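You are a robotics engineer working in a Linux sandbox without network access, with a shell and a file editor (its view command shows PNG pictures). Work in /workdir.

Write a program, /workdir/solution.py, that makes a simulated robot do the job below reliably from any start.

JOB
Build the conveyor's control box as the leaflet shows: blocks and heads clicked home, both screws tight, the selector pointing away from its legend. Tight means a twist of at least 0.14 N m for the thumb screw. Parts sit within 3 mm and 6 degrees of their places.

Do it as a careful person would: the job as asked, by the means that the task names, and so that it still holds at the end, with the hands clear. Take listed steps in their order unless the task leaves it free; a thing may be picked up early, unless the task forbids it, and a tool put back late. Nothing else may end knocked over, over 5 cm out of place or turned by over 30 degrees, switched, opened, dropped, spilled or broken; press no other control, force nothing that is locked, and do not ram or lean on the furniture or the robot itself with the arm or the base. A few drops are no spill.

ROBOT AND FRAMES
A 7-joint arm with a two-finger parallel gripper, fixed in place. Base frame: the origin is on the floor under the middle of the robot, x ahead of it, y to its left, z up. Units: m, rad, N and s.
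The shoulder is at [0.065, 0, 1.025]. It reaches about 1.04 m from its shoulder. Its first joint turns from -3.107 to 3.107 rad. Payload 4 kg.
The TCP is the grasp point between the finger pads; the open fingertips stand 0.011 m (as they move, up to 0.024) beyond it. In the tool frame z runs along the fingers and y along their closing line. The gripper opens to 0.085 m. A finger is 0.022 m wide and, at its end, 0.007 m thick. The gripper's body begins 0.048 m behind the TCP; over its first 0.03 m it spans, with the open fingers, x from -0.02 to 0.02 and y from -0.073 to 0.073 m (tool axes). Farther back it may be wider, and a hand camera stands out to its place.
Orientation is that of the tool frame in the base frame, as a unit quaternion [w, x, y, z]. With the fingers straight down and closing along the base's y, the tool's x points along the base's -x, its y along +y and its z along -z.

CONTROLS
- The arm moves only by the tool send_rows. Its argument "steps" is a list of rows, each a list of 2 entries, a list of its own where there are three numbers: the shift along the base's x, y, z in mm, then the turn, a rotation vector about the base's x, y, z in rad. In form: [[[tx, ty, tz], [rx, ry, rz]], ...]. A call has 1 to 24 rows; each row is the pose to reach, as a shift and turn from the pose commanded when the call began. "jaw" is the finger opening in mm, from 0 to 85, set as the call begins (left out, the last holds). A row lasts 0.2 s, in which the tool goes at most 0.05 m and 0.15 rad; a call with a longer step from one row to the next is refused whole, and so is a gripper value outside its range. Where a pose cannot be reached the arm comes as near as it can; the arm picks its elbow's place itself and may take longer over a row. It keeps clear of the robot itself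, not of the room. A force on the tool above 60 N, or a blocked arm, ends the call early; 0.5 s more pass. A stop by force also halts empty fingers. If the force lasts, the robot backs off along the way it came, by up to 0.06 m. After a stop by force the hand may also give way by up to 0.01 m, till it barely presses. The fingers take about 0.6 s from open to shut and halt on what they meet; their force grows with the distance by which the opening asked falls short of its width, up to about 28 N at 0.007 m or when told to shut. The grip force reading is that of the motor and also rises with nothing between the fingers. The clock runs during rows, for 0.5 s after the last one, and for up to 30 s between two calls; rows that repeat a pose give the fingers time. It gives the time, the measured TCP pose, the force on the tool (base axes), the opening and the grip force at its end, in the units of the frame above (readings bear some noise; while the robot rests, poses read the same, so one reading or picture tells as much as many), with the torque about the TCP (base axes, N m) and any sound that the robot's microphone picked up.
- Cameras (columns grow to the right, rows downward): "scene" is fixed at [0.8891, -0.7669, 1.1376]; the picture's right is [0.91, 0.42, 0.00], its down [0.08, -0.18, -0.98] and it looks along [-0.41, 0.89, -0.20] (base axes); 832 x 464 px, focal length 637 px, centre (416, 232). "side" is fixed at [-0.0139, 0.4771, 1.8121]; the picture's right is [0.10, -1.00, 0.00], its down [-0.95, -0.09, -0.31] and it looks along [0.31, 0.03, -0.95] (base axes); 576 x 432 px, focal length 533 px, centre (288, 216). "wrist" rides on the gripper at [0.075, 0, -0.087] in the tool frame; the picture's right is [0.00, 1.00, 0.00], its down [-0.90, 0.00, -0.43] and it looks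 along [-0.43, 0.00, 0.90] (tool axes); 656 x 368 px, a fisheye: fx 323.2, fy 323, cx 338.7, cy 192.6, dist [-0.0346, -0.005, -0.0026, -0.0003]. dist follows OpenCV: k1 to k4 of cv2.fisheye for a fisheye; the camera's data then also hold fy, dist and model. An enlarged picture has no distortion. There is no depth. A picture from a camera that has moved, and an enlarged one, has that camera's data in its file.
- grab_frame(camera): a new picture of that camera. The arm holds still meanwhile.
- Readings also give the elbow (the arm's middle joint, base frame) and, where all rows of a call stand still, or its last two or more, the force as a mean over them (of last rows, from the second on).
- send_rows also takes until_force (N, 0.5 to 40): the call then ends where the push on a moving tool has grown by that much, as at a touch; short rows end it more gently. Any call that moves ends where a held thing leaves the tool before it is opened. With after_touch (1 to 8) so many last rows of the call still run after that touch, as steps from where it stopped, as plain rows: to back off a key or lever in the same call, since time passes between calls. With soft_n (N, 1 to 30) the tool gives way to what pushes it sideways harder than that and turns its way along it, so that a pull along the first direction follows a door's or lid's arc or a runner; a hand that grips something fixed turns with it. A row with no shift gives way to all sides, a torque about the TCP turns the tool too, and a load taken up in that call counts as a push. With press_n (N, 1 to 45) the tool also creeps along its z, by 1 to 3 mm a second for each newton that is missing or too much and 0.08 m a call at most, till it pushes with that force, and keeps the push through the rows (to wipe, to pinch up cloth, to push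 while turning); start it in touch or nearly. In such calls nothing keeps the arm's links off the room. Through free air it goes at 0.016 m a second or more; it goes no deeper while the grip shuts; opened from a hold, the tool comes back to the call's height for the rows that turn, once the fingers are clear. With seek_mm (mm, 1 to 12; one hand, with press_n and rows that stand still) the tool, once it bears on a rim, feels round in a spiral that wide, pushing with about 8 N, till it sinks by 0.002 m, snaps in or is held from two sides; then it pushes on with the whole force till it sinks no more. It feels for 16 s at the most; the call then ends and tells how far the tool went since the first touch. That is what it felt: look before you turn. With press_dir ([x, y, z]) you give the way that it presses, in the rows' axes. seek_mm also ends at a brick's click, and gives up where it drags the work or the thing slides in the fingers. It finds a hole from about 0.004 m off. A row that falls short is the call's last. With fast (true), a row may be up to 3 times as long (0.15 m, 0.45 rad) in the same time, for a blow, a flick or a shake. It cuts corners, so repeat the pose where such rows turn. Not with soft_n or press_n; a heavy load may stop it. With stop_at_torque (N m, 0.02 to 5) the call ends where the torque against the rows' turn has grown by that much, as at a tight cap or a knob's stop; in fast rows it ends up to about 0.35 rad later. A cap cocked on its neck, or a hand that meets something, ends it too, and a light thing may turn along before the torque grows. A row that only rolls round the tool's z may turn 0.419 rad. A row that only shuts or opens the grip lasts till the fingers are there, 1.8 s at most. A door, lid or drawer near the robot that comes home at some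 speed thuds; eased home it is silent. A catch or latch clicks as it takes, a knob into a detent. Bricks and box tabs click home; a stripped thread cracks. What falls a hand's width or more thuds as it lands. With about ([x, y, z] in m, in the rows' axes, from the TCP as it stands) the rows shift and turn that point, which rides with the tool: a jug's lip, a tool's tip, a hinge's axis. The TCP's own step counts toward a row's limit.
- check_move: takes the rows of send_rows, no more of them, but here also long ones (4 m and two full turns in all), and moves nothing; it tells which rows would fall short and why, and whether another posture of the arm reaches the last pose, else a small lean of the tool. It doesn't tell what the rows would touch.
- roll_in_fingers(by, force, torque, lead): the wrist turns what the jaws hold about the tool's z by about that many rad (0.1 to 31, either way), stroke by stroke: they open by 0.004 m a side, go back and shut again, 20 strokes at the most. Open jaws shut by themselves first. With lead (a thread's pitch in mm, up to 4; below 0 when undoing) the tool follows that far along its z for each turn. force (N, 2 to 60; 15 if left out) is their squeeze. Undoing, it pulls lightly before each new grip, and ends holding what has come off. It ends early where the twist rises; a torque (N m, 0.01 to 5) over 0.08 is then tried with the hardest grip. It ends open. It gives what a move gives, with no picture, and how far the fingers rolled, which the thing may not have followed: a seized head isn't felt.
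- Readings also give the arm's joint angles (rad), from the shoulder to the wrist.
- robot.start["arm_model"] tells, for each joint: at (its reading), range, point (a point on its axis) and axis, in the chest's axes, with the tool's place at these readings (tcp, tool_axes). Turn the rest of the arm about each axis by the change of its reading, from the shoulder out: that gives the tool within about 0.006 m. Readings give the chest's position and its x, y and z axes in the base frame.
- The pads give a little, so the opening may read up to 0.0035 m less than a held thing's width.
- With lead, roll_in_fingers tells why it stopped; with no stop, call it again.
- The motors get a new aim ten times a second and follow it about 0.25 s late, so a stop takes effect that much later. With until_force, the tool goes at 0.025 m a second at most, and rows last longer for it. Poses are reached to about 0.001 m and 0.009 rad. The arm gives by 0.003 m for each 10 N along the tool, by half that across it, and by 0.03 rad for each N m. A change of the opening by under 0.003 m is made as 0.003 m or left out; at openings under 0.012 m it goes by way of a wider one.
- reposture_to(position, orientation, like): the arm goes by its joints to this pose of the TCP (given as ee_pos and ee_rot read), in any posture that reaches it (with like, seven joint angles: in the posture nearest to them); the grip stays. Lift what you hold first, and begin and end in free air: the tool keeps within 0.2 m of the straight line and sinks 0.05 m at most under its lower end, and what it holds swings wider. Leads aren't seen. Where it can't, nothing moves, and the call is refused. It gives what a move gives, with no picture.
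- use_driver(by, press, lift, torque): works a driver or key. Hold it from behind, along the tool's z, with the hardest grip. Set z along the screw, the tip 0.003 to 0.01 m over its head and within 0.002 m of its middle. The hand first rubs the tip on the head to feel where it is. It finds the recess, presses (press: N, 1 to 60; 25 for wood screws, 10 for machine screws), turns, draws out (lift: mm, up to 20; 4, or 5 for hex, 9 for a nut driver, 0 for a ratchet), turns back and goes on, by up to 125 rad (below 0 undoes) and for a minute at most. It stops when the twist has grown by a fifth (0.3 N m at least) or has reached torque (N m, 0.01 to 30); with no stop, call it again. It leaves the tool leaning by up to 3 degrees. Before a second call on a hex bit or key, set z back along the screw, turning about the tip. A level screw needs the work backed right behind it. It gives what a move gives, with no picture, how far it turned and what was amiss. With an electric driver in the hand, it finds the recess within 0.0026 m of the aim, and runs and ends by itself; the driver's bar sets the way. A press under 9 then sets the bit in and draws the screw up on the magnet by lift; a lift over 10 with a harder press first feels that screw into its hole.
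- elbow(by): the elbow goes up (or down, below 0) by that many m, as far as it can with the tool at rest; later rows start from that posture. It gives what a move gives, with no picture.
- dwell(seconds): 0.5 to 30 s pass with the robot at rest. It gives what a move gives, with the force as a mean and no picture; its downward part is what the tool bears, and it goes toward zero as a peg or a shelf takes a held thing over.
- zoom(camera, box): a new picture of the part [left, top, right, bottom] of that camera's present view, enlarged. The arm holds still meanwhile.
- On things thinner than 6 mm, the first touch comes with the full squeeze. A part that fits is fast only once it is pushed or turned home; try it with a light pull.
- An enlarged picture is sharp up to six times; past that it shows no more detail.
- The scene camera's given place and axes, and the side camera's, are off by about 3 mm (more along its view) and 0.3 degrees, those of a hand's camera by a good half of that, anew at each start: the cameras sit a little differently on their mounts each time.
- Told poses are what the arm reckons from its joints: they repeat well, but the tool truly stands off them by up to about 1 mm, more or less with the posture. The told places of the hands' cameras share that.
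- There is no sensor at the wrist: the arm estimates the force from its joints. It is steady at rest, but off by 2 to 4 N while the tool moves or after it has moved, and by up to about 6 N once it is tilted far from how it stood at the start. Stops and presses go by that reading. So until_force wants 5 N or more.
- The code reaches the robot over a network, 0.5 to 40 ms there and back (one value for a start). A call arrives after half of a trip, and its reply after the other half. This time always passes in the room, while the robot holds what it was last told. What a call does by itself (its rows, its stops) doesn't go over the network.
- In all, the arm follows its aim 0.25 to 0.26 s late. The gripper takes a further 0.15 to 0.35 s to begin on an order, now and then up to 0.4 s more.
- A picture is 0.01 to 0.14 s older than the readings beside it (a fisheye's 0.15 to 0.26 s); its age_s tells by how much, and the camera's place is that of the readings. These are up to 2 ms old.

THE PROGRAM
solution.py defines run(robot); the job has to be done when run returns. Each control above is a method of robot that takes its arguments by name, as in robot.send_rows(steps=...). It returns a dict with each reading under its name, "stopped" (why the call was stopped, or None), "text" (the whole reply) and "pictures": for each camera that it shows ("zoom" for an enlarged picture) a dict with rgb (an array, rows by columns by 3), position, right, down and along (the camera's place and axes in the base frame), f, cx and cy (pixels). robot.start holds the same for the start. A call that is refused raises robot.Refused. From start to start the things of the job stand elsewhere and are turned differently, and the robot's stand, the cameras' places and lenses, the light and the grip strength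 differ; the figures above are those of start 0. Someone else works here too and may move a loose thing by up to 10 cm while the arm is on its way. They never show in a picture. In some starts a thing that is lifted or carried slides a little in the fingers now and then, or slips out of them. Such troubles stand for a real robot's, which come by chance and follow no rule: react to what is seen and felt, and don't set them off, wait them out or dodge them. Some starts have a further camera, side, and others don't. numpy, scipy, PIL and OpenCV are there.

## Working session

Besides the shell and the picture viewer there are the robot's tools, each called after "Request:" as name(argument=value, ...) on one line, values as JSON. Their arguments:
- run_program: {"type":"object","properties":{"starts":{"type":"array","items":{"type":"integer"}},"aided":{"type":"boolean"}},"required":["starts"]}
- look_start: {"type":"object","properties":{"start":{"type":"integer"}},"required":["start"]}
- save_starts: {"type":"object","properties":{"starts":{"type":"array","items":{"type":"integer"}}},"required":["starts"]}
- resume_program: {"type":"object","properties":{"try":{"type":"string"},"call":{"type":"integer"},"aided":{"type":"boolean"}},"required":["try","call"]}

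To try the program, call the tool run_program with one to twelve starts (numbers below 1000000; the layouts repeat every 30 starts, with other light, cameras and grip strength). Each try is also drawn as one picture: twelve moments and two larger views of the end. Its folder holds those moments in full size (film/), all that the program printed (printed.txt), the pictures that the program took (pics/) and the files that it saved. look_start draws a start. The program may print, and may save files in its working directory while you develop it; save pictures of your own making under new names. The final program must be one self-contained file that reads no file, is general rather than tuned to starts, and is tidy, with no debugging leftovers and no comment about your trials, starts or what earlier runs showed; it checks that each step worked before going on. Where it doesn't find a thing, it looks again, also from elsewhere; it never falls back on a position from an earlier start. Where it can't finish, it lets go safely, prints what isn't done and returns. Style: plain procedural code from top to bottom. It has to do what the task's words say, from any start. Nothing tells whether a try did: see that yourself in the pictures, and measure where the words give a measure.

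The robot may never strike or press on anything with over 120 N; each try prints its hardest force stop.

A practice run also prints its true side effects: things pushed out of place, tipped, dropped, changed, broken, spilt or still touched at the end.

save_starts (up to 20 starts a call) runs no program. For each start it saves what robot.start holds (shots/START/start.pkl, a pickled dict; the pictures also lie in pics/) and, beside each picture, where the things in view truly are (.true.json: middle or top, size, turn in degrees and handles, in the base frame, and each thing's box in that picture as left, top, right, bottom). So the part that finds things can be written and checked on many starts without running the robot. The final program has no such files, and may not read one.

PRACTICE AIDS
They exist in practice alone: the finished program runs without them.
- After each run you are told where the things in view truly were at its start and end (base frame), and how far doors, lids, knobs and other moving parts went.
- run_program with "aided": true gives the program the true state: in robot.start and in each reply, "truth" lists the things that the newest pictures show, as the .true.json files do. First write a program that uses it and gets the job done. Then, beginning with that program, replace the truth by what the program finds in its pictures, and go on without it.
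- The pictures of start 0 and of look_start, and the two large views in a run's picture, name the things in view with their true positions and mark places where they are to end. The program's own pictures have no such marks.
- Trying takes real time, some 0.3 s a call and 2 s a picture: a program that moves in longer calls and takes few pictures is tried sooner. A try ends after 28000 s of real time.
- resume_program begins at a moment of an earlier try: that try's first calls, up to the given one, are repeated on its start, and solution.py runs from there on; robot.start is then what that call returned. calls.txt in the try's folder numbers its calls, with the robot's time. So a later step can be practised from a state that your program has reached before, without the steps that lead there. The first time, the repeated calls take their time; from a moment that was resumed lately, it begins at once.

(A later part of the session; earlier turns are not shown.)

Request:
run_program(starts=[0,3,4,9,18,25,26,23])

```text
start 0: the program ran to its end; ended at 1901 s after 900 calls; force stops 0; side effects: none; picture: runs/018_start0/film.png
truly, at the start (base frame, m): control box base middle [0.239, 0.456, 0.771], turned 41.0 degrees; control box cover middle [0.657, 0.274, 0.769], turned -45.0 degrees; green legend plate middle [0.244, 0.599, 0.745], turned 100.0 degrees; white legend plate middle [0.193, 0.83, 0.742], turned 47.0 degrees; yellow legend plate middle [0.088, 0.726, 0.742], turned 143.0 degrees; green contact block middle [0.171, 0.615, 0.756], turned -136.0 degrees; lamp block middle [0.405, 0.385, 0.756], turned -6.0 degrees; green contact block middle [0.42, 0.548, 0.756], turned -117.0 degrees; green contact block middle [0.417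, 0.289, 0.756], turned 173.0 degrees; red contact block middle [0.424, 0.614, 0.756], turned 107.0 degrees; red contact block middle [0.091, 0.523, 0.756], turned -76.0 degrees; terminal block middle [-0.005, 0.659, 0.754], turned 165.0 degrees; thumb screw middle [0.507, 0.405, 0.754], turned -68.0 degrees; thumb screw middle [0.443, 0.456, 0.754], turned 73.0 degrees; green button head middle [0.618, 0.43, 0.754], turned 82.0 degrees; selector head middle [0.481, 0.095, 0.761], turned -77.0 degrees
truly, at the end (base frame, m): control box base middle [0.239, 0.456, 0.771], turned 41.0 degrees; control box cover middle [0.247, 0.464, 0.781], turned 41.0 degrees; green legend plate middle [0.206, 0.421, 0.808], turned 41.0 degrees; white legend plate middle [0.243, 0.453, 0.808], turned 41.0 degrees; yellow legend plate middle [0.279, 0.484, 0.808], turned 41.0 degrees; green contact block middle [0.247, 0.464, 0.769], turned -139.0 degrees; lamp block middle [0.211, 0.432, 0.769], turned 41.0 degrees; green contact block middle [0.194, 0.418, 0.769], turned -139.0 degrees; green contact block middle [0.23, 0.449, 0.769], turned -139.0 degrees; red contact block middle [0.267, 0.481, 0.769], turned 41.0 degrees; red contact block middle [0.283, 0.495, 0.769], turned -139.0 degrees; terminal block middle [0.299, 0.509, 0.766], turned -139.0 degrees; thumb screw middle [0.166, 0.393, 0.807], turned -53.0 degrees; thumb screw middle [0.312, 0.52, 0.807], turned 81.0 degrees; green button head middle [0.203, 0.425, 0.811], turned -100.0 degrees; selector head middle [0.239, 0.457, 0.818], turned 41.0 degrees
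484 there is no place for the green plate
577 the yellow plate is not in the fingers
679 stopped in row 6: the held thing left the tool; the commanded pose is 
766 the selector head has been moved
815 stopped in row 12: the held thing left the tool; the commanded pose is
862 stopped in row 11: the held thing left the tool; the commanded pose is

start 3: the program ran to its end; ended at 1367 s after 660 calls; force stops 0; side effects: none; picture: runs/018_start3/film.png
truly, at the start (base frame, m): control box base middle [0.32, 0.471, 0.771], turned -125.0 degrees; control box cover middle [0.761, 0.333, 0.769], turned -174.0 degrees; green legend plate middle [0.239, 0.688, 0.754], turned 48.0 degrees; white legend plate middle [0.431, 0.625, 0.742], turned 32.0 degrees; yellow legend plate middle [0.137, 0.817, 0.742], turned 26.0 degrees; green contact block middle [0.255, 0.55, 0.756], turned -86.0 degrees; lamp block middle [0.036, 0.542, 0.756], turned -161.0 degrees; green contact block middle [0.067, 0.584, 0.756], turned -33.0 degrees; green contact block middle [0.298, 0.28, 0.756], turned -106.0 degrees; red contact block middle [0.128, 0.417, 0.756], turned -124.0 degrees; red contact block middle [0.194, 0.628, 0.756], turned -88.0 degrees; terminal block middle [0.137, 0.542, 0.754], turned 152.0 degrees; thumb screw middle [0.725, 0.162, 0.754], turned 96.0 degrees; thumb screw middle [0.494, 0.441, 0.754], turned 12.0 degrees; green button head middle [0.403, 0.248, 0.754], turned 100.0 degrees; selector head middle [0.66, 0.195, 0.761], turned -161.0 degrees
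truly, at the end (base frame, m): control box base middle [0.321, 0.472, 0.771], turned -125.0 degrees; control box cover middle [0.314, 0.464, 0.781], turned -125.0 degrees; green legend plate middle [0.344, 0.515, 0.808], turned -126.0 degrees; white legend plate middle [0.316, 0.476, 0.808], turned -126.0 degrees; yellow legend plate middle [0.289, 0.437, 0.808], turned -126.0 degrees; green contact block middle [0.327, 0.481, 0.769], turned -125.0 degrees; lamp block middle [0.342, 0.502, 0.769], turned -126.0 degrees; green contact block middle [0.314, 0.463, 0.769], turned -125.0 degrees; green contact block middle [0.355, 0.52, 0.769], turned -125.0 degrees; red contact block middle [0.299, 0.442, 0.769], turned -126.0 degrees; red contact block middle [0.287, 0.424, 0.769], turned -126.0 degrees; terminal block middle [0.274, 0.407, 0.766], turned -126.0 degrees; thumb screw middle [0.377, 0.551, 0.807], turned 131.0 degrees; thumb screw middle [0.265, 0.393, 0.807], turned 14.0 degrees; green button head middle [0.348, 0.512, 0.811], turned -141.0 degrees; selector head middle [0.321, 0.473, 0.818], turned -125.0 degrees
185 stopped in row 2: the arm was blocked (upper arm on something outside)
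495 the white plate is not in the fingers

start 4: the program ran to its end; ended at 1734 s after 791 calls; force stops 0; side effects: none; picture: runs/018_start4/film.png
truly, at the start (base frame, m): control box base middle [0.554, 0.135, 0.771], turned 178.0 degrees; control box cover middle [0.699, -0.093, 0.769], turned -101.0 degrees; green legend plate middle [0.502, 0.496, 0.742], turned -132.0 degrees; white legend plate middle [0.849, 0.341, 0.742], turned -38.0 degrees; yellow legend plate middle [0.804, 0.394, 0.745], turned 111.0 degrees; green contact block middle [0.493, 0.297, 0.756], turned -40.0 degrees; lamp block middle [0.519, 0.002, 0.756], turned -132.0 degrees; green contact block middle [0.623, 0.329, 0.756], turned -158.0 degrees; green contact block middle [0.536, 0.389, 0.756], turned 68.0 degrees; red contact block middle [0.535, 0.23, 0.756], turned -40.0 degrees; red contact block middle [0.439, 0.222, 0.756], turned 79.0 degrees; terminal block middle [0.605, 0.4, 0.754], turned -24.0 degrees; thumb screw middle [0.501, -0.102, 0.754], turned -31.0 degrees; thumb screw middle [0.6, 0.046, 0.754], turned 54.0 degrees; green button head middle [0.467, -0.276, 0.754], turned -25.0 degrees; selector head middle [0.667, -0.384, 0.761], turned 31.0 degrees
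truly, at the end (base frame, m): control box base middle [0.554, 0.133, 0.771], turned 179.0 degrees; control box cover middle [0.544, 0.133, 0.781], turned 179.0 degrees; green legend plate middle [0.603, 0.137, 0.808], turned 179.0 degrees; white legend plate middle [0.554, 0.138, 0.808], turned 179.0 degrees; yellow legend plate middle [0.507, 0.138, 0.808], turned 179.0 degrees; green contact block middle [0.543, 0.133, 0.769], turned -2.0 degrees; lamp block middle [0.591, 0.132, 0.769], turned 178.0 degrees; green contact block middle [0.613, 0.132, 0.769], turned 179.0 degrees; green contact block middle [0.565, 0.133, 0.769], turned -2.0 degrees; red contact block middle [0.517, 0.134, 0.769], turned 0.0 degrees; red contact block middle [0.495, 0.134, 0.769], turned -1.0 degrees; terminal block middle [0.474, 0.134, 0.766], turned -1.0 degrees; thumb screw middle [0.651, 0.131, 0.807], turned -22.0 degrees; thumb screw middle [0.457, 0.135, 0.807], turned 43.0 degrees; green button head middle [0.603, 0.131, 0.811], turned 101.0 degrees; selector head middle [0.555, 0.132, 0.819], turned 179.0 degrees
47 the green block has been moved
152 the red block has been moved
320 the base has been moved
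329 the base has been moved
378 the base has been moved
433 the base has been moved
442 the base has been moved
462 the base has been moved
471 the base has been moved
512 the base has been moved
545 the base has been moved
728 the base has been moved

start 9: the program ran to its end; ended at 1328 s after 609 calls; force stops 0; side effects: none; picture: runs/018_start9/film.png
truly, at the start (base frame, m): control box base middle [0.287, 0.496, 0.771], turned -132.0 degrees; control box cover middle [0.673, 0.33, 0.769], turned 40.0 degrees; green legend plate middle [-0.072, 0.57, 0.742], turned 59.0 degrees; white legend plate middle [0.315, 0.668, 0.742], turned 30.0 degrees; yellow legend plate middle [0.133, 0.478, 0.742], turned 70.0 degrees; green contact block middle [0.109, 0.353, 0.756], turned 145.0 degrees; lamp block middle [0.071, 0.524, 0.756], turned 173.0 degrees; green contact block middle [0.186, 0.321, 0.756], turned 64.0 degrees; green contact block middle [0.238, 0.24, 0.756], turned -6.0 degrees; red contact block middle [0.087, 0.608, 0.756], turned 21.0 degrees; red contact block middle [0.021, 0.618, 0.756], turned -151.0 degrees; terminal block middle [0.138, 0.829, 0.754], turned 36.0 degrees; thumb screw middle [0.52, 0.451, 0.754], turned 119.0 degrees; thumb screw middle [0.362, 0.133, 0.754], turned -128.0 degrees; green button head middle [0.515, 0.064, 0.754], turned -136.0 degrees; selector head middle [0.326, 0.273, 0.761], turned 61.0 degrees
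truly, at the end (base frame, m): control box base middle [0.287, 0.495, 0.771], turned -132.0 degrees; control box cover middle [0.28, 0.486, 0.781], turned -132.0 degrees; green legend plate middle [0.315, 0.533, 0.808], turned -132.0 degrees; white legend plate middle [0.283, 0.498, 0.808], turned -132.0 degrees; yellow legend plate middle [0.251, 0.462, 0.808], turned -131.0 degrees; green contact block middle [0.28, 0.487, 0.769], turned 48.0 degrees; lamp block middle [0.312, 0.522, 0.769], turned 48.0 degrees; green contact block middle [0.326, 0.539, 0.769], turned 49.0 degrees; green contact block middle [0.294, 0.503, 0.769], turned 48.0 degrees; red contact block middle [0.248, 0.451, 0.769], turned 48.0 degrees; red contact block middle [0.262, 0.467, 0.769], turned -132.0 degrees; terminal block middle [0.234, 0.435, 0.766], turned 47.0 degrees; thumb screw middle [0.222, 0.423, 0.807], turned 113.0 degrees; thumb screw middle [0.352, 0.567, 0.807], turned -123.0 degrees; green button head middle [0.319, 0.53, 0.811], turned -11.0 degrees; selector head middle [0.287, 0.494, 0.818], turned -133.0 degrees
451 the white plate has been moved

start 18: the program ran to its end; ended at 449 s after 213 calls; force stops 0; side effects: none; picture: runs/018_start18/film.png
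truly, at the start (base frame, m): control box base middle [0.329, 0.423, 0.771], turned -48.0 degrees; control box cover middle [0.679, 0.296, 0.769], turned 102.0 degrees; green legend plate middle [0.211, 0.601, 0.745], turned 33.0 degrees; white legend plate middle [0.076, 0.425, 0.742], turned -128.0 degrees; yellow legend plate middle [0.193, 0.662, 0.758], turned 1.0 degrees; green contact block middle [0.05, 0.612, 0.756], turned -48.0 degrees; lamp block middle [0.08, 0.504, 0.756], turned -75.0 degrees; green contact block middle [-0.053, 0.723, 0.756], turned -83.0 degrees; green contact block middle [0.173, 0.329, 0.756], turned 17.0 degrees; red contact block middle [0.017, 0.528, 0.756], turned -77.0 degrees; red contact block middle [0.272, 0.825, 0.756], turned 170.0 degrees; terminal block middle [0.234, 0.753, 0.754], turned -15.0 degrees; thumb screw middle [0.359, 0.221, 0.754], turned 160.0 degrees; thumb screw middle [0.336, 0.529, 0.754], turned -29.0 degrees; green button head middle [0.443, 0.1, 0.754], turned 114.0 degrees; selector head middle [0.502, 0.027, 0.761], turned 72.0 degrees
truly, at the end (base frame, m): control box base middle [0.329, 0.424, 0.771], turned -48.0 degrees; control box cover middle [0.679, 0.296, 0.769], turned 102.0 degrees; green legend plate middle [0.211, 0.601, 0.745], turned 33.0 degrees; white legend plate middle [0.076, 0.425, 0.742], turned -128.0 degrees; yellow legend plate middle [0.193, 0.662, 0.758], turned 1.0 degrees; green contact block middle [0.322, 0.432, 0.769], turned -47.0 degrees; lamp block middle [0.305, 0.451, 0.769], turned -48.0 degrees; green contact block middle [0.337, 0.415, 0.769], turned -48.0 degrees; green contact block middle [0.29, 0.467, 0.769], turned 132.0 degrees; red contact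 block middle [0.017, 0.528, 0.756], turned -77.0 degrees; red contact block middle [0.272, 0.825, 0.756], turned 170.0 degrees; terminal block middle [0.234, 0.753, 0.754], turned -15.0 degrees; thumb screw middle [0.359, 0.221, 0.754], turned 160.0 degrees; thumb screw middle [0.336, 0.529, 0.754], turned -29.0 degrees; green button head middle [0.443, 0.1, 0.754], turned 114.0 degrees; selector head middle [0.502, 0.027, 0.761], turned 72.0 degrees
92 stopped in row 4: the held thing left the tool; the commanded pose is 
151 the red block cannot be grasped
161 the red block cannot be grasped
171 the red block cannot be grasped
181 the red block cannot be grasped
191 the red block cannot be grasped
201 the red block cannot be grasped
211 the red block cannot be grasped
Not done: red block, red block, terminal block, cover, screw, screw, green plate, white plate, yellow plate, button head, selector head, mushroom head

start 25: the program crashed; ended at 143 s after 66 calls; force stops 0; side effects: none; picture: runs/018_start25/film.png
truly, at the start (base frame, m): control box base middle [0.504, 0.57, 0.771], turned -54.0 degrees; control box cover middle [0.769, 0.342, 0.769], turned 57.0 degrees; green legend plate middle [0.264, 0.641, 0.742], turned 121.0 degrees; white legend plate middle [0.209, 0.469, 0.742], turned -65.0 degrees; yellow legend plate middle [0.121, 0.495, 0.742], turned 176.0 degrees; green contact block middle [0.196, 0.608, 0.756], turned 49.0 degrees; lamp block middle [0.252, 0.363, 0.756], turned -15.0 degrees; green contact block middle [0.12, 0.586, 0.756], turned -154.0 degrees; green contact block middle [0.022, 0.736, 0.756], turned -24.0 degrees; red contact block middle [0.318, 0.547, 0.756], turned 43.0 degrees;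 red contact block middle [0.321, 0.441, 0.756], turned 155.0 degrees; terminal block middle [0.388, 0.736, 0.754], turned 29.0 degrees; thumb screw middle [0.613, 0.035, 0.754], turned -42.0 degrees; thumb screw middle [0.445, 0.204, 0.754], turned 54.0 degrees; green button head middle [0.46, 0.317, 0.754], turned 11.0 degrees; selector head middle [0.521, 0.36, 0.761], turned 58.0 degrees
truly, at the end (base frame, m): control box base middle [0.502, 0.56, 0.771], turned -56.0 degrees; control box cover middle [0.769, 0.342, 0.769], turned 57.0 degrees; green legend plate middle [0.264, 0.641, 0.742], turned 121.0 degrees; white legend plate middle [0.209, 0.469, 0.742], turned -65.0 degrees; yellow legend plate middle [0.121, 0.495, 0.742], turned 176.0 degrees; green contact block middle [0.196, 0.608, 0.756], turned 49.0 degrees; lamp block middle [0.252, 0.363, 0.756], turned -15.0 degrees; green contact block middle [0.12, 0.586, 0.756], turned -154.0 degrees; green contact block middle [0.022, 0.736, 0.756], turned -24.0 degrees; red contact block middle [0.318, 0.547, 0.756], turned 43.0 degrees; red contact block middle [0.321, 0.441, 0.756], turned 155.0 degrees; terminal block middle [0.388, 0.736, 0.754], turned 29.0 degrees; thumb screw middle [0.613, 0.035, 0.754], turned -42.0 degrees; thumb screw middle [0.445, 0.204, 0.754], turned 54.0 degrees; green button head middle [0.46, 0.317, 0.754], turned 11.0 degrees; selector head middle [0.521, 0.36, 0.761], turned 58.0 degrees
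59 the base is not where it was
59 send_rows was refused: 85.1 is not a number from 0 to 85
59 send_rows was refused: 85.1 is not a number from 0 to 85
59 send_rows was refused: 85.1 is not a number from 0 to 85
59 send_rows was refused: 85.1 is not a number from 0 to 85
59 send_rows was refused: 85.1 is not a number from 0 to 85
59 send_rows was refused: 85.1 is not a number from 0 to 85
Not done: green block, lamp block, green block, green block, red block, red block, terminal block, cover, screw, screw, green plate, white plate, yellow plate, button head, selector head, mushroom head
Traceback (most recent call last):
  File "solution.py", line 772, in call
    reply = getattr(state['robot'], control)(**arguments)
Refused: 85.1 is not a number from 0 to 85

During handling of the above exception, another exception occurred:

Traceback (most recent call last):
  File "solution.py", line 1841, in run
    free_hand()
    ~~~~~~~~~^^
  File "solution.py", line 1784, in free_hand
    set_jaw(max(gap(), 0.03))
    ~~~~~~~^^^^^^^^^^^^^^^^^^
  File "solution.py", line 1398, in set_jaw
    call('send_rows', steps=[STILL] * 2, jaw=opening / MM)
    ~~~~^^^^^^^^^^^^^^^^^^^^^^^^^^^^^^^^^^^^^^^^^^^^^^^^^^
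  File "solution.py", line 774, in call
    raise Mishap(f'{control} was refused: {refusal}')
<run_path>.Mishap: send_rows was refused: 85.1 is not a number from 0 to 85

start 26: the program crashed; ended at 922 s after 437 calls; force stops 0; side effects: none; picture: runs/018_start26/film.png
truly, at the start (base frame, m): control box base middle [0.421, 0.53, 0.771], turned 142.0 degrees; control box cover middle [0.777, 0.26, 0.769], turned -34.0 degrees; green legend plate middle [0.02, 0.653, 0.742], turned 157.0 degrees; white legend plate middle [0.042, 0.709, 0.742], turned -134.0 degrees; yellow legend plate middle [0.252, 0.651, 0.742], turned 66.0 degrees; green contact block middle [0.309, 0.316, 0.756], turned -103.0 degrees; lamp block middle [0.328, 0.461, 0.756], turned 87.0 degrees; green contact block middle [0.137, 0.694, 0.756], turned -76.0 degrees; green contact block middle [0.451, 0.326, 0.756], turned -122.0 degrees; red contact block middle [0.259, 0.527, 0.756], turned -33.0 degrees; red contact block middle [0.273, 0.355, 0.756], turned -174.0 degrees; terminal block middle [0.16, 0.57, 0.754], turned -16.0 degrees; thumb screw middle [0.679, 0.405, 0.754], turned -85.0 degrees; thumb screw middle [0.602, 0.346, 0.754], turned 19.0 degrees; green button head middle [0.394, 0.288, 0.754], turned -53.0 degrees; selector head middle [0.552, 0.136, 0.761], turned 124.0 degrees
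truly, at the end (base frame, m): control box base middle [0.422, 0.531, 0.771], turned 142.0 degrees; control box cover middle [0.412, 0.538, 0.781], turned 142.0 degrees; green legend plate middle [0.02, 0.653, 0.742], turned 157.0 degrees; white legend plate middle [0.042, 0.709, 0.742], turned -134.0 degrees; yellow legend plate middle [0.252, 0.651, 0.742], turned 66.0 degrees; green contact block middle [0.468, 0.495, 0.769], turned 142.0 degrees; lamp block middle [0.451, 0.508, 0.769], turned 141.0 degrees; green contact block middle [0.413, 0.538, 0.769], turned -38.0 degrees; green contact block middle [0.43, 0.524, 0.769], turned -38.0 degrees; red contact block middle [0.375, 0.567, 0.769], turned -38.0 degrees; red contact block middle [0.392, 0.554, 0.769], turned -38.0 degrees; terminal block middle [0.358, 0.58, 0.766], turned -38.0 degrees; thumb screw middle [0.498, 0.471, 0.807], turned -160.0 degrees; thumb screw middle [0.46, 0.207, 0.75], turned -8.0 degrees; green button head middle [0.394, 0.288, 0.754], turned -53.0 degrees; selector head middle [0.552, 0.136, 0.761], turned 124.0 degrees
430 no screw is to be seen
430 send_rows was refused: 85.3 is not a number from 0 to 85
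430 send_rows was refused: 85.3 is not a number from 0 to 85
430 send_rows was refused: 85.3 is not a number from 0 to 85
430 send_rows was refused: 85.3 is not a number from 0 to 85
430 send_rows was refused: 85.3 is not a number from 0 to 85
430 send_rows was refused: 85.3 is not a number from 0 to 85
Not done: screw, green plate, white plate, yellow plate, button head, selector head, mushroom head
Traceback (most recent call last):
  File "solution.py", line 772, in call
    reply = getattr(state['robot'], control)(**arguments)
Refused: 85.3 is not a number from 0 to 85

During handling of the above exception, another exception occurred:

Traceback (most recent call last):
  File "solution.py", line 1841, in run
    free_hand()
    ~~~~~~~~~^^
  File "solution.py", line 1784, in free_hand
    set_jaw(max(gap(), 0.03))
    ~~~~~~~^^^^^^^^^^^^^^^^^^
  File "solution.py", line 1398, in set_jaw
    call('send_rows', steps=[STILL] * 2, jaw=opening / MM)
    ~~~~^^^^^^^^^^^^^^^^^^^^^^^^^^^^^^^^^^^^^^^^^^^^^^^^^^
  File "solution.py", line 774, in call
    raise Mishap(f'{control} was refused: {refusal}')
<run_path>.Mishap: send_rows was refused: 85.3 is not a number from 0 to 85

start 23: the program ran to its end; ended at 1444 s after 648 calls; force stops 0; side effects: none; picture: runs/018_start23/film.png
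truly, at the start (base frame, m): control box base middle [0.53, 0.045, 0.771], turned -83.0 degrees; control box cover middle [0.664, -0.281, 0.769], turned -86.0 degrees; green legend plate middle [0.464, 0.289, 0.742], turned -172.0 degrees; white legend plate middle [0.434, 0.491, 0.742], turned -45.0 degrees; yellow legend plate middle [0.667, 0.273, 0.755], turned -50.0 degrees; green contact block middle [0.414, 0.149, 0.756], turned -33.0 degrees; lamp block middle [0.373, 0.016, 0.756], turned 151.0 degrees; green contact block middle [0.635, 0.091, 0.756], turned -8.0 degrees; green contact block middle [0.523, 0.247, 0.756], turned 111.0 degrees; red contact block middle [0.728, 0.35, 0.756], turned -15.0 degrees; red contact block middle [0.533, 0.302, 0.756], turned -128.0 degrees; terminal block middle [0.356, 0.174, 0.754], turned 161.0 degrees; thumb screw middle [0.341, -0.318, 0.754], turned -28.0 degrees; thumb screw middle [0.438, -0.052, 0.754], turned 89.0 degrees; green button head middle [0.396, -0.259, 0.754], turned 42.0 degrees; selector head middle [0.36, -0.369, 0.761], turned 174.0 degrees
truly, at the end (base frame, m): control box base middle [0.531, 0.045, 0.771], turned -83.0 degrees; control box cover middle [0.533, 0.034, 0.781], turned -83.0 degrees; green legend plate middle [0.521, 0.092, 0.808], turned -83.0 degrees; white legend plate middle [0.526, 0.044, 0.808], turned -83.0 degrees; yellow legend plate middle [0.532, -0.003, 0.808], turned -83.0 degrees; green contact block middle [0.533, 0.034, 0.769], turned -83.0 degrees; lamp block middle [0.527, 0.082, 0.769], turned -83.0 degrees; green contact block middle [0.53, 0.056, 0.769], turned -83.0 degrees; green contact block middle [0.524, 0.103, 0.769], turned 96.0 degrees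; red contact block middle [0.538, -0.014, 0.769], turned -83.0 degrees; red contact block middle [0.536, 0.008, 0.769], turned 97.0 degrees; terminal block middle [0.541, -0.035, 0.766], turned 97.0 degrees; thumb screw middle [0.52, 0.141, 0.807], turned 6.0 degrees; thumb screw middle [0.543, -0.051, 0.807], turned 79.0 degrees; green button head middle [0.526, 0.093, 0.811], turned 88.0 degrees; selector head middle [0.532, 0.045, 0.819], turned -83.0 degrees
240 the cover has been moved
484 stopped in row 12: the held thing left the tool; the commanded pose is
562 there is no place for the yellow plate
```

```bash
cd /workdir; ls; wc -l src/*.py dev/*.py
```

```text
dev
pics
runs
shots
solution.py
src
start0
    89 src/00_head.py
   247 src/10_models.py
    77 src/20_camera.py
   141 src/30_fit.py
   204 src/35_find.py
   190 src/40_arm.py
    83 src/45_move.py
   194 src/50_look.py
   167 src/60_plan.py
   311 src/70_work.py
   139 src/80_run.py
    16 dev/build.py
    51 dev/dims.py
    37 dev/hooks.py
    31 dev/kept.py
    20 dev/layouts.py
    64 dev/lib0.py
    14 dev/mont.py
    27 dev/plan_test.py
    30 dev/rec.py
    43 dev/rect.py
    55 dev/t_base.py
    31 dev/t_geom.py
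    26 dev/t_p1.py
    37 dev/t_p2.py
    12 dev/t_p3.py
    55 dev/t_p4.py
    21 dev/t_survey.py
    29 dev/tri.py
  2441 total
```

```bash
cd /workdir; cat src/00_head.py src/10_models.py src/20_camera.py
```

```text
"""Builds the conveyor's control box: blocks, cover, thumb screws, legend plates, heads.

The hand camera finds every thing by fitting a small solid model to its pictures. Each part is
picked, measured in the fingers, set on its place under force control and looked at again.
A pose is a 4 x 4 matrix in the base frame; units are m, rad and N, shapes are given in mm.
"""
from functools import lru_cache
from itertools import islice, product

import cv2
import numpy as np
from scipy.spatial import cKDTree
from scipy.spatial.transform import Rotation

MM = 0.001
X, Y, Z = np.eye(3)
DOWN = np.diag([-1.0, 1.0, -1.0])
SHOULDER = np.array([0.06, 0.0, 1.025])
UPPER_ARM, FOREARM, HAND_LENGTH = 0.4208, 0.3143, 0.3095

# What the program knows: the robot, its last reading, the table, the things seen, what is held.
state = {}


# ---------------------------------------------------------------- poses

def pose(R=np.eye(3), p=(0, 0, 0)):
    T = np.eye(4)
    T[:3, :3], T[:3, 3] = R, p
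    return T


def turn(vector):
    return cv2.Rodrigues(np.asarray(vector, float))[0]


def turn_of(R):
    return Rotation.from_matrix(R).as_rotvec()


def inverse(T):
    return pose(T[:3, :3].T, -T[:3, :3].T @ T[:3, 3])


def carry(T, points):
    return np.asarray(points, float) @ T[:3, :3].T + T[:3, 3]


def shifted(T, shift):
    return pose(T[:3, :3], T[:3, 3] + shift)


def turned_about(T, R, point):
    return pose(R @ T[:3, :3], R @ (T[:3, 3] - point) + point)


def length(v):
    return np.linalg.norm(v, axis=-1)


def unit(v):
    return v / np.maximum(length(v), 1e-12)[..., None]


def wrap(angle):
    return (angle + np.pi) % (2 * np.pi) - np.pi


def angle_between(a, b):
    return np.arctan2(length(np.cross(a, b)), a @ b)


def swing(a, b):
    """The rotation vector of the shortest turn from direction a to direction b."""
    axis = np.cross(a, b)
    return (unit(axis) if length(axis) > 1e-9 else X) * angle_between(a, b)


def bearing(point):
    return np.arctan2(point[1] - SHOULDER[1], point[0] - SHOULDER[0])


def span_of(point):
    return length((point - SHOULDER)[..., :2])


def outward(point):
    return unit((point - SHOULDER) * (1, 1, 0))


# ---------------------------------------------------------------- shapes

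# Colours of pixels and solids. KNOWN pixels belong to a thing found before, BLIND ones tell
# nothing; a METAL solid mirrors what is around it.
GREY, DARK, GREEN, RED, BLUE, YELLOW, WOOD, METAL, MAT, KNOWN, BLIND = range(11)
ARC = np.linspace(0, 2 * np.pi, 33)
CUBE = np.array([(x, y, z) for x in (-1, 1) for y in (-1, 1) for z in (-1, 1)], float)


def frame(x, y, z):
    """A level rectangle as a closed line."""
    return np.array([(x[i], y[j], z) for i, j in ((0, 0), (1, 0), (1, 1), (0, 1), (0, 0))]) * MM


def ring(radius, z, x=0.0, y=0.0):
    return np.stack([x + radius * np.cos(ARC), y + radius * np.sin(ARC), z + 0 * ARC], 1) * MM


def box(colour, x, y, z, sharp=True):
    """A solid box; the edges of a sharp one can be fitted to a picture."""
    low, high = np.array([x, y, z], float).T * MM
    middle, half = (low + high) / 2, (high - low) / 2
    lines = [frame(x, y, z[0]), frame(x, y, z[1])]
    lines += [np.array([(a, b, z[0]), (a, b, z[1])]) * MM for a in x for b in y]
    return dict(colour=colour, middle=middle, half=half, round=False, sharp=sharp,
                corners=middle + CUBE * half, lines=lines if sharp else [])


def rod(colour, radius, z, x=0.0, y=0.0, sharp=True):
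    """A solid upright cylinder."""
    lines = [ring(radius, z[0], x, y), ring(radius, z[1], x, y)]
    return dict(colour=colour, middle=np.array([x, y, (z[0] + z[1]) / 2]) * MM, round=True,
                half=np.array([radius, radius, (z[1] - z[0]) / 2]) * MM, sharp=sharp,
                corners=np.vstack([line[:-1:2] for line in lines]), lines=lines if sharp else [])


def around(half, middle=0.0):
    return middle - half, middle + half


def along_line(line, spacing):
    """Evenly spaced points of a line, and its direction at each."""
    steps = np.diff(line, axis=0)
    run = np.r_[0, np.cumsum(length(steps))]
    count = max(1, round(run[-1] / spacing))
    at = (np.arange(count) + 0.5) / count * run[-1]
    index = np.searchsorted(run, at) - 1
    direction = unit(steps)[index]
    return line[index] + direction * (at - run[index])[:, None], direction


def ticks(half, step):
    count = max(1, round(2 * half / step))
    return ((np.arange(count) + 0.5) / count * 2 - 1) * half


def faces(solid, step):
    """Points spread over a solid's surface, and at each the normal times the area it stands for."""
    half, points, areas = solid['half'], [], []
    for axis in (2,) if solid['round'] else (0, 1, 2):
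        for side in (-1, 1):
            grid = [[side * half[i]] if i == axis else ticks(half[i], step) for i in range(3)]
            face = np.stack(np.meshgrid(*grid), -1).reshape(-1, 3)
            area = 4 * half.prod() / half[axis]
            if solid['round']:
                face, area = face[length(face[:, :2]) < half[0]], area * np.pi / 4
            points.append(face)
            areas.append(np.tile(side * np.eye(3)[axis] * area / len(face), (len(face), 1)))
    if solid['round']:
        angle, z = (a.ravel() for a in np.meshgrid(ticks(np.pi, min(step / half[0], 0.8)),
                                                   ticks(half[2], step)))
        normal = np.stack([np.cos(angle), np.sin(angle), 0 * z], 1)
        points.append(normal * half[0] + np.outer(z, Z))
        areas.append(normal * 4 * np.pi * half[0] * half[2] / len(z))
    return np.vstack(points) + solid['middle'], np.vstack(areas)


def distance(solids, points):
    """How far each point lies outside the solids (below zero: inside)."""
    result = np.full(len(points), np.inf)
    for solid in solids:
        local = points - solid['middle']
        beyond = np.abs(local) - solid['half']
        if solid['round']:
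            beyond = np.stack([length(local[:, :2]) - solid['half'][0], beyond[:, 2]], 1)
        result = np.minimum(result, length(np.maximum(beyond, 0)) + np.minimum(beyond.max(1), 0))
    return result


def skin(solids, step):
    """The outer surface of some solids: points, their areas as normals, their colours."""
    parts = [faces(solid, step) for solid in solids]
    colours = np.concatenate([[s['colour']] * len(part[0]) for s, part in zip(solids, parts)])
    points, areas = (np.vstack(part) for part in zip(*parts))
    outer = distance(solids, points + unit(areas) * 0.5 * MM) > 0
    return points[outer], areas[outer], colours[outer]


def shape(colours, solids, marks=(), rests=(), turns=1, spacing=1.0, count=1, grips=()):
    """A thing's model: the colours it is found by, its solids, painted marks, the ways it lies
    other than upright (rotation vectors in degrees), how often it repeats in a turn about its z
    (0: it is round), the spacing of its edge points, how many of it there are, and its grips
    (the point between the fingertips, the closing line and the width)."""
    lines = [line for solid in solids for line in solid['lines']] + list(marks)
    samples = [along_line(line, spacing * MM) for line in lines]
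    corners = np.vstack([solid['corners'] for solid in solids])
    middle = (corners.min(0) + corners.max(0)) / 2
    points = np.vstack([s[0] for s in samples])
    return dict(colours=colours, solids=solids, corners=corners, middle=middle, turns=turns,
                radius=length(corners - middle).max(), spacing=spacing * MM, count=count,
                lines=lines, points=points, directions=np.vstack([s[1] for s in samples]),
                skin=skin(solids, 3 * spacing * MM),
                cloud=np.vstack([corners, points[::2], skin(solids, (2 * spacing + 1) * MM)[0]]),
                rests=[turn(np.radians(rest)) for rest in [(0, 0, 0)] + list(rests)],
                grips=[(np.array(at) * MM, line, width * MM) for at, line, width in grips])


def round_grips(z, width):
    return [((0, 0, z), turn(Z * angle) @ X, width) for angle in np.arange(12) * np.pi / 12]


def block_shape(colour, plunger, count):
    solids = [box(colour, around(5.85), around(17.8), (0, 27.9))]
    solids += [rod(METAL, 3, (27.9, 28.5), y=y) for y in ((-12, 0, 12), (-12, 12))[plunger]]
    if plunger:
        solids.append(rod(GREY if colour == GREY else DARK, 3, (27.9, 32.7)))
    rests = [(0, 90, 0), (90, 0, 0)] + [(180, 0, 0)] * (not plunger)
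    return shape([colour], solids, rests=rests, turns=2, count=count,
                 grips=[((0, 0, 17), Y, 35.8), ((0, 0, 17), X, 11.8)])


def plate_shape(colour):
    bars = [((-20, 20), (-29, -14.4)), ((-20, 20), (14.4, 18)),
            ((-20, -14.4), around(14.4)), ((14.4, 20), around(14.4))]
    marks = box(colour, around(19.9), (-28.9, 17.9), (0, 3.8))['lines']
    marks += [frame(around(14.4), around(14.4), z) for z in (0, 2.7)]
    return shape([colour], [box(colour, x, y, (0, 3.8), sharp=False) for x, y in bars], marks,
                 spacing=0.9, grips=[((0, -5.5, 5.5), Y, 47), ((0, -5.5, 5.5), X, 40)])


def head_shape(colours, top, marks, rests, turns=0, grip=(19.5, 32.9)):
    solids = [rod(DARK, 10.5, (0, 13)), rod(METAL, 16.4, (13, 22.4))] + top
    return shape(colours, solids, marks, rests, turns, spacing=1.1, grips=round_grips(*grip))


POCKETS = [(-59, 'green block'), (-37, 'lamp block'), (-11, 'green block'), (11, 'green block'),
           (37, 'red block'), (59, 'red block'), (80, 'terminal block')]
POSTS = (-97, 97)
BOSSES = [(-48, 'green plate', 'button head'), (0, 'white plate', 'selector head'),
          (48, 'yellow plate', 'mushroom head')]
BLOCK_COLOURS = {'green block': GREEN, 'lamp block': GREY, 'red block': RED,
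                 'terminal block': BLUE}

SHAPES = {
    'leaflet': shape([GREY], [box(GREY, around(210), (0, 300), (-4, 0))], spacing=6),
    'leaflet foot': shape([], [box(GREY, around(215), (0, 210), (0, 30))], spacing=6),
    'base': shape(
        [GREY],
        [box(GREY, around(140), around(42), (0, 7.8), sharp=False),
         box(GREY, around(110.2), around(30.2), (8, 10.8))]
        + [box(BLOCK_COLOURS[kind], around(5, x), around(16), (11, 12.4), sharp=False)
           for x, kind in POCKETS]
        + [box(GREY, around(104), y, (11, 20), sharp=False) for y in ((-26, -24), (24, 26))]
        + [box(GREY, around(5.9, x), around(5.9), (11, 62)) for x in POSTS],
        [frame(around(139), around(41.1), 8)]
        + [frame(around(5, x), around(16), 12.4) for x, _ in POCKETS], spacing=2,
        grips=[((x, 0, 48), line, 11.8) for x in POSTS for line in (X, Y)]),
    'cover': shape(
        [GREY],
        [box(DARK, (110, 132), around(9), (16, 34), sharp=False),
         box(GREY, around(109.9), around(29.8), (0, 53.9))]
        + [box(GREY, around(14, x), around(14), (54, 58.2)) for x, _, _ in BOSSES]
        + [rod(METAL, 11, (58.2, 58.3), x, sharp=False) for x, _, _ in BOSSES],
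        [ring(10.9, 58.3, x) for x, _, _ in BOSSES] + [ring(2.8, 53.9, x) for x in POSTS],
        spacing=2.5, grips=[((0, 0, 34), Y, 59.8)]),
    'green block': block_shape(GREEN, True, 3),
    'red block': block_shape(RED, True, 2),
    'lamp block': block_shape(GREY, True, 1),
    'terminal block': block_shape(BLUE, False, 1),
    'screw': shape([GREY], [rod(METAL, 2.47, (0, 12)), rod(METAL, 6, (12, 16)),
                            rod(METAL, 9.1, (16, 27.9)), rod(GREY, 9, (27.8, 28), sharp=False)],
                   rests=[(0, 90, 0), (0, 180, 0)], turns=0, spacing=0.7, count=2,
                   grips=round_grips(22, 18.2)),
    'green plate': plate_shape(GREEN),
    'white plate': plate_shape(GREY),
    'yellow plate': plate_shape(YELLOW),
    'button head': head_shape([GREEN, GREY], [rod(GREEN, 12.5, (22.4, 27))], [ring(15, 24)],
                              [(0, 80, 0), (0, 180, 0)]),
    'selector head': head_shape([GREY], [rod(DARK, 13.5, (22.4, 27.5)),
                                         box(DARK, around(4.4), around(15.7), (28, 41.4)),
                                         box(GREY, around(1.3), (2, 15.2), (41.9, 42))],
                                [ring(15, 24)], [(0, 115, 0), (0, -115, 0), (90, 0, 0), (-90, 0, 0)],
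                                turns=1),
    'mushroom head': head_shape([RED], [rod(RED, 9, (22.4, 32), sharp=False),
                                        rod(RED, 19.05, (32, 39.7)),
                                        rod(RED, 13, (39.7, 45), sharp=False)], [],
                                [(0, 82, 0), (0, 180, 0)], grip=(35.5, 38.1)),
    'drilled rack': shape([WOOD], [box(WOOD, around(122), around(28), (0, 20))], turns=2, spacing=3),
    'slotted rack': shape(
        [WOOD], [box(WOOD, around(100), around(34), (0, 5))]
        + [box(WOOD, around(2, x), around(23), (5, 15)) for x in np.linspace(-82.5, 82.5, 6)],
        turns=2, spacing=3),
}
SHAPES['leaflet']['rests'] = [turn(X * np.pi / 3)]


def add_to_base(kind, shift):
    """Makes a mounted part one with the base. The edges to fit are those of the base and its
    blocks at first, and the cover's once that is on."""
    base, part = SHAPES['base'], SHAPES[kind]
    solids = base['solids'] + [dict(s, middle=s['middle'] + shift, corners=s['corners'] + shift)
                               for s in part['solids']]
    lines, grips = base['lines'], base['grips']
    if kind.endswith('block'):
        lines = lines + [line + shift for line in part['lines']]
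    if kind == 'cover':
        lines = [line + shift for line in part['lines']]
        grips = [(shift + at + X * x, line, width)
                 for at, line, width in part['grips'] for x in (-0.07, 0, 0.07)]
    whole = shape([GREY], [dict(s, lines=[], sharp=False) for s in solids], lines, spacing=2)
    SHAPES['base'] = dict(whole, grips=grips)


def tip_depth(opening):
    """How far the fingertips stand beyond the TCP at an opening."""
    return np.sqrt(0.05715 ** 2 - (opening / 2 - 0.0053) ** 2) - 0.0325


@lru_cache(64)
def hand_solids(opening):
    """The gripper at an opening, in the tool frame."""
    h, t = opening / 2 / MM, tip_depth(opening) / MM
    finger = [(around(11), (h, h + 7), (t - 37.5, t)),
              (around(7.5), (h + 7, h + 14), (t - 40, t - 6.5)),
              (around(19.5), (max(h - 4, 4), h + 16), (t - 56, t - 38)),
              (around(14), (h + 16, h + 32), (t - 60, t - 42)),
              (around(19.5), (8, 62 + h / 4), (-100, t - 56))]
    solids = [box(DARK, x, side, z, sharp=False)
              for x, y, z in finger for side in (y, (-y[1], -y[0]))]
    return solids + [box(DARK, around(20), around(38), (-100, -48), sharp=False)]


HAND_REST = [rod(DARK, 40, (-160, -95)), rod(DARK, 47, (-360, -160)),
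             box(DARK, (-57, -35), around(16), (-122, -80)),
             box(DARK, (40, 100), around(15), (-125, -82)),
             box(DARK, (30, 78), around(46), (-168, -138))]

# ---------------------------------------------------------------- pictures

def view_of(picture):
    """A picture with its camera's pose (x right, y down, z along) and lens."""
    axes = np.array([picture[name] for name in ('right', 'down', 'along')], float).T
    u, _, v = np.linalg.svd(axes)
    told = pose(u @ v, picture['position'])
    return dict(rgb=picture['rgb'], told=told, camera=told,
                focal=np.array([picture['f'], picture.get('fy', picture['f'])]),
                centre=np.array([picture['cx'], picture['cy']]) - 0.5,
                dist=picture['dist'] if picture.get('model') == 'fisheye' else None)


def bent(view, angle):
    return angle * (1 + sum(k * angle ** (2 * i + 2) for i, k in enumerate(view['dist'])))


def project(view, points):
    local = (points - view['camera'][:3, 3]) @ view['camera'][:3, :3]
    across, depth = local[..., :2], local[..., 2:]
    if view['dist'] is None:
        return across / np.maximum(depth, 1e-3) * view['focal'] + view['centre']
    angle = np.arctan2(length(across)[..., None], depth)
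    return unit(across) * bent(view, np.minimum(angle, 1.6)) * view['focal'] + view['centre']


def ray(view, pixel):
    across = (np.asarray(pixel, float) - view['centre']) / view['focal']
    if view['dist'] is None:
        return view['camera'][:3, :3] @ unit(np.r_[across, 1])
    angle = length(across)
    for _ in range(6):
        angle += length(across) - bent(view, angle)
    return view['camera'][:3, :3] @ np.r_[unit(across) * np.sin(angle), np.cos(angle)]


def at_height(view, pixel, z):
    eye, direction = view['camera'][:3, 3], ray(view, pixel)
    return eye + direction * (z - eye[2]) / min(direction[2], -0.05)


def in_picture(view, pixels, margin=0):
    size = np.array(view['rgb'].shape[1::-1])
    return ((pixels >= margin) & (pixels <= size - 1 - margin)).all(-1)


def sample(image, pixels, how=cv2.INTER_LINEAR, outside=0):
    maps = pixels.astype(np.float32)
    return cv2.remap(image, maps[..., 0], maps[..., 1], how, borderValue=outside)


def teal(rgb):
    """Where a picture shows the table's mat, under any colour cast."""
    hue, saturation, value = cv2.split(cv2.cvtColor(cv2.blur(rgb, (3, 3)), cv2.COLOR_RGB2HSV))
    return (hue > 73) & (hue < 100) & (saturation > 50) & (saturation < 150) & (value > 35)


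def find_table(views):
    """The mat's rectangle: a pose with x away from the robot and y along it, and half its size."""
    cell = 0.01
    ticks = np.arange(-1.5, 1.5, cell)
    grid = np.stack(np.meshgrid(ticks, ticks, [state['z']]), -1)[:, :, 0]
    mat = np.zeros(grid.shape[:2], np.uint8)
    for view in views:
        mat |= sample(teal(view['rgb']).astype(np.uint8), project(view, grid), cv2.INTER_NEAREST)
    mat = cv2.morphologyEx(mat, cv2.MORPH_OPEN, np.ones((3, 3), np.uint8))
    outlines = cv2.findContours(mat, cv2.RETR_EXTERNAL, cv2.CHAIN_APPROX_SIMPLE)[0]
    if not outlines:
        return None
    middle, size, degrees = cv2.minAreaRect(max(outlines, key=cv2.contourArea))
    middle = np.r_[np.array(middle) * cell + ticks[0], state['z']]
    R = turn(Z * np.radians(degrees + (90 if size[0] > size[1] else 0)))
    if R[:, 0] @ (middle - SHOULDER) < 0:
        R = turn(Z * np.pi) @ R
    return pose(R, middle), np.sort(size) * cell / 2
```

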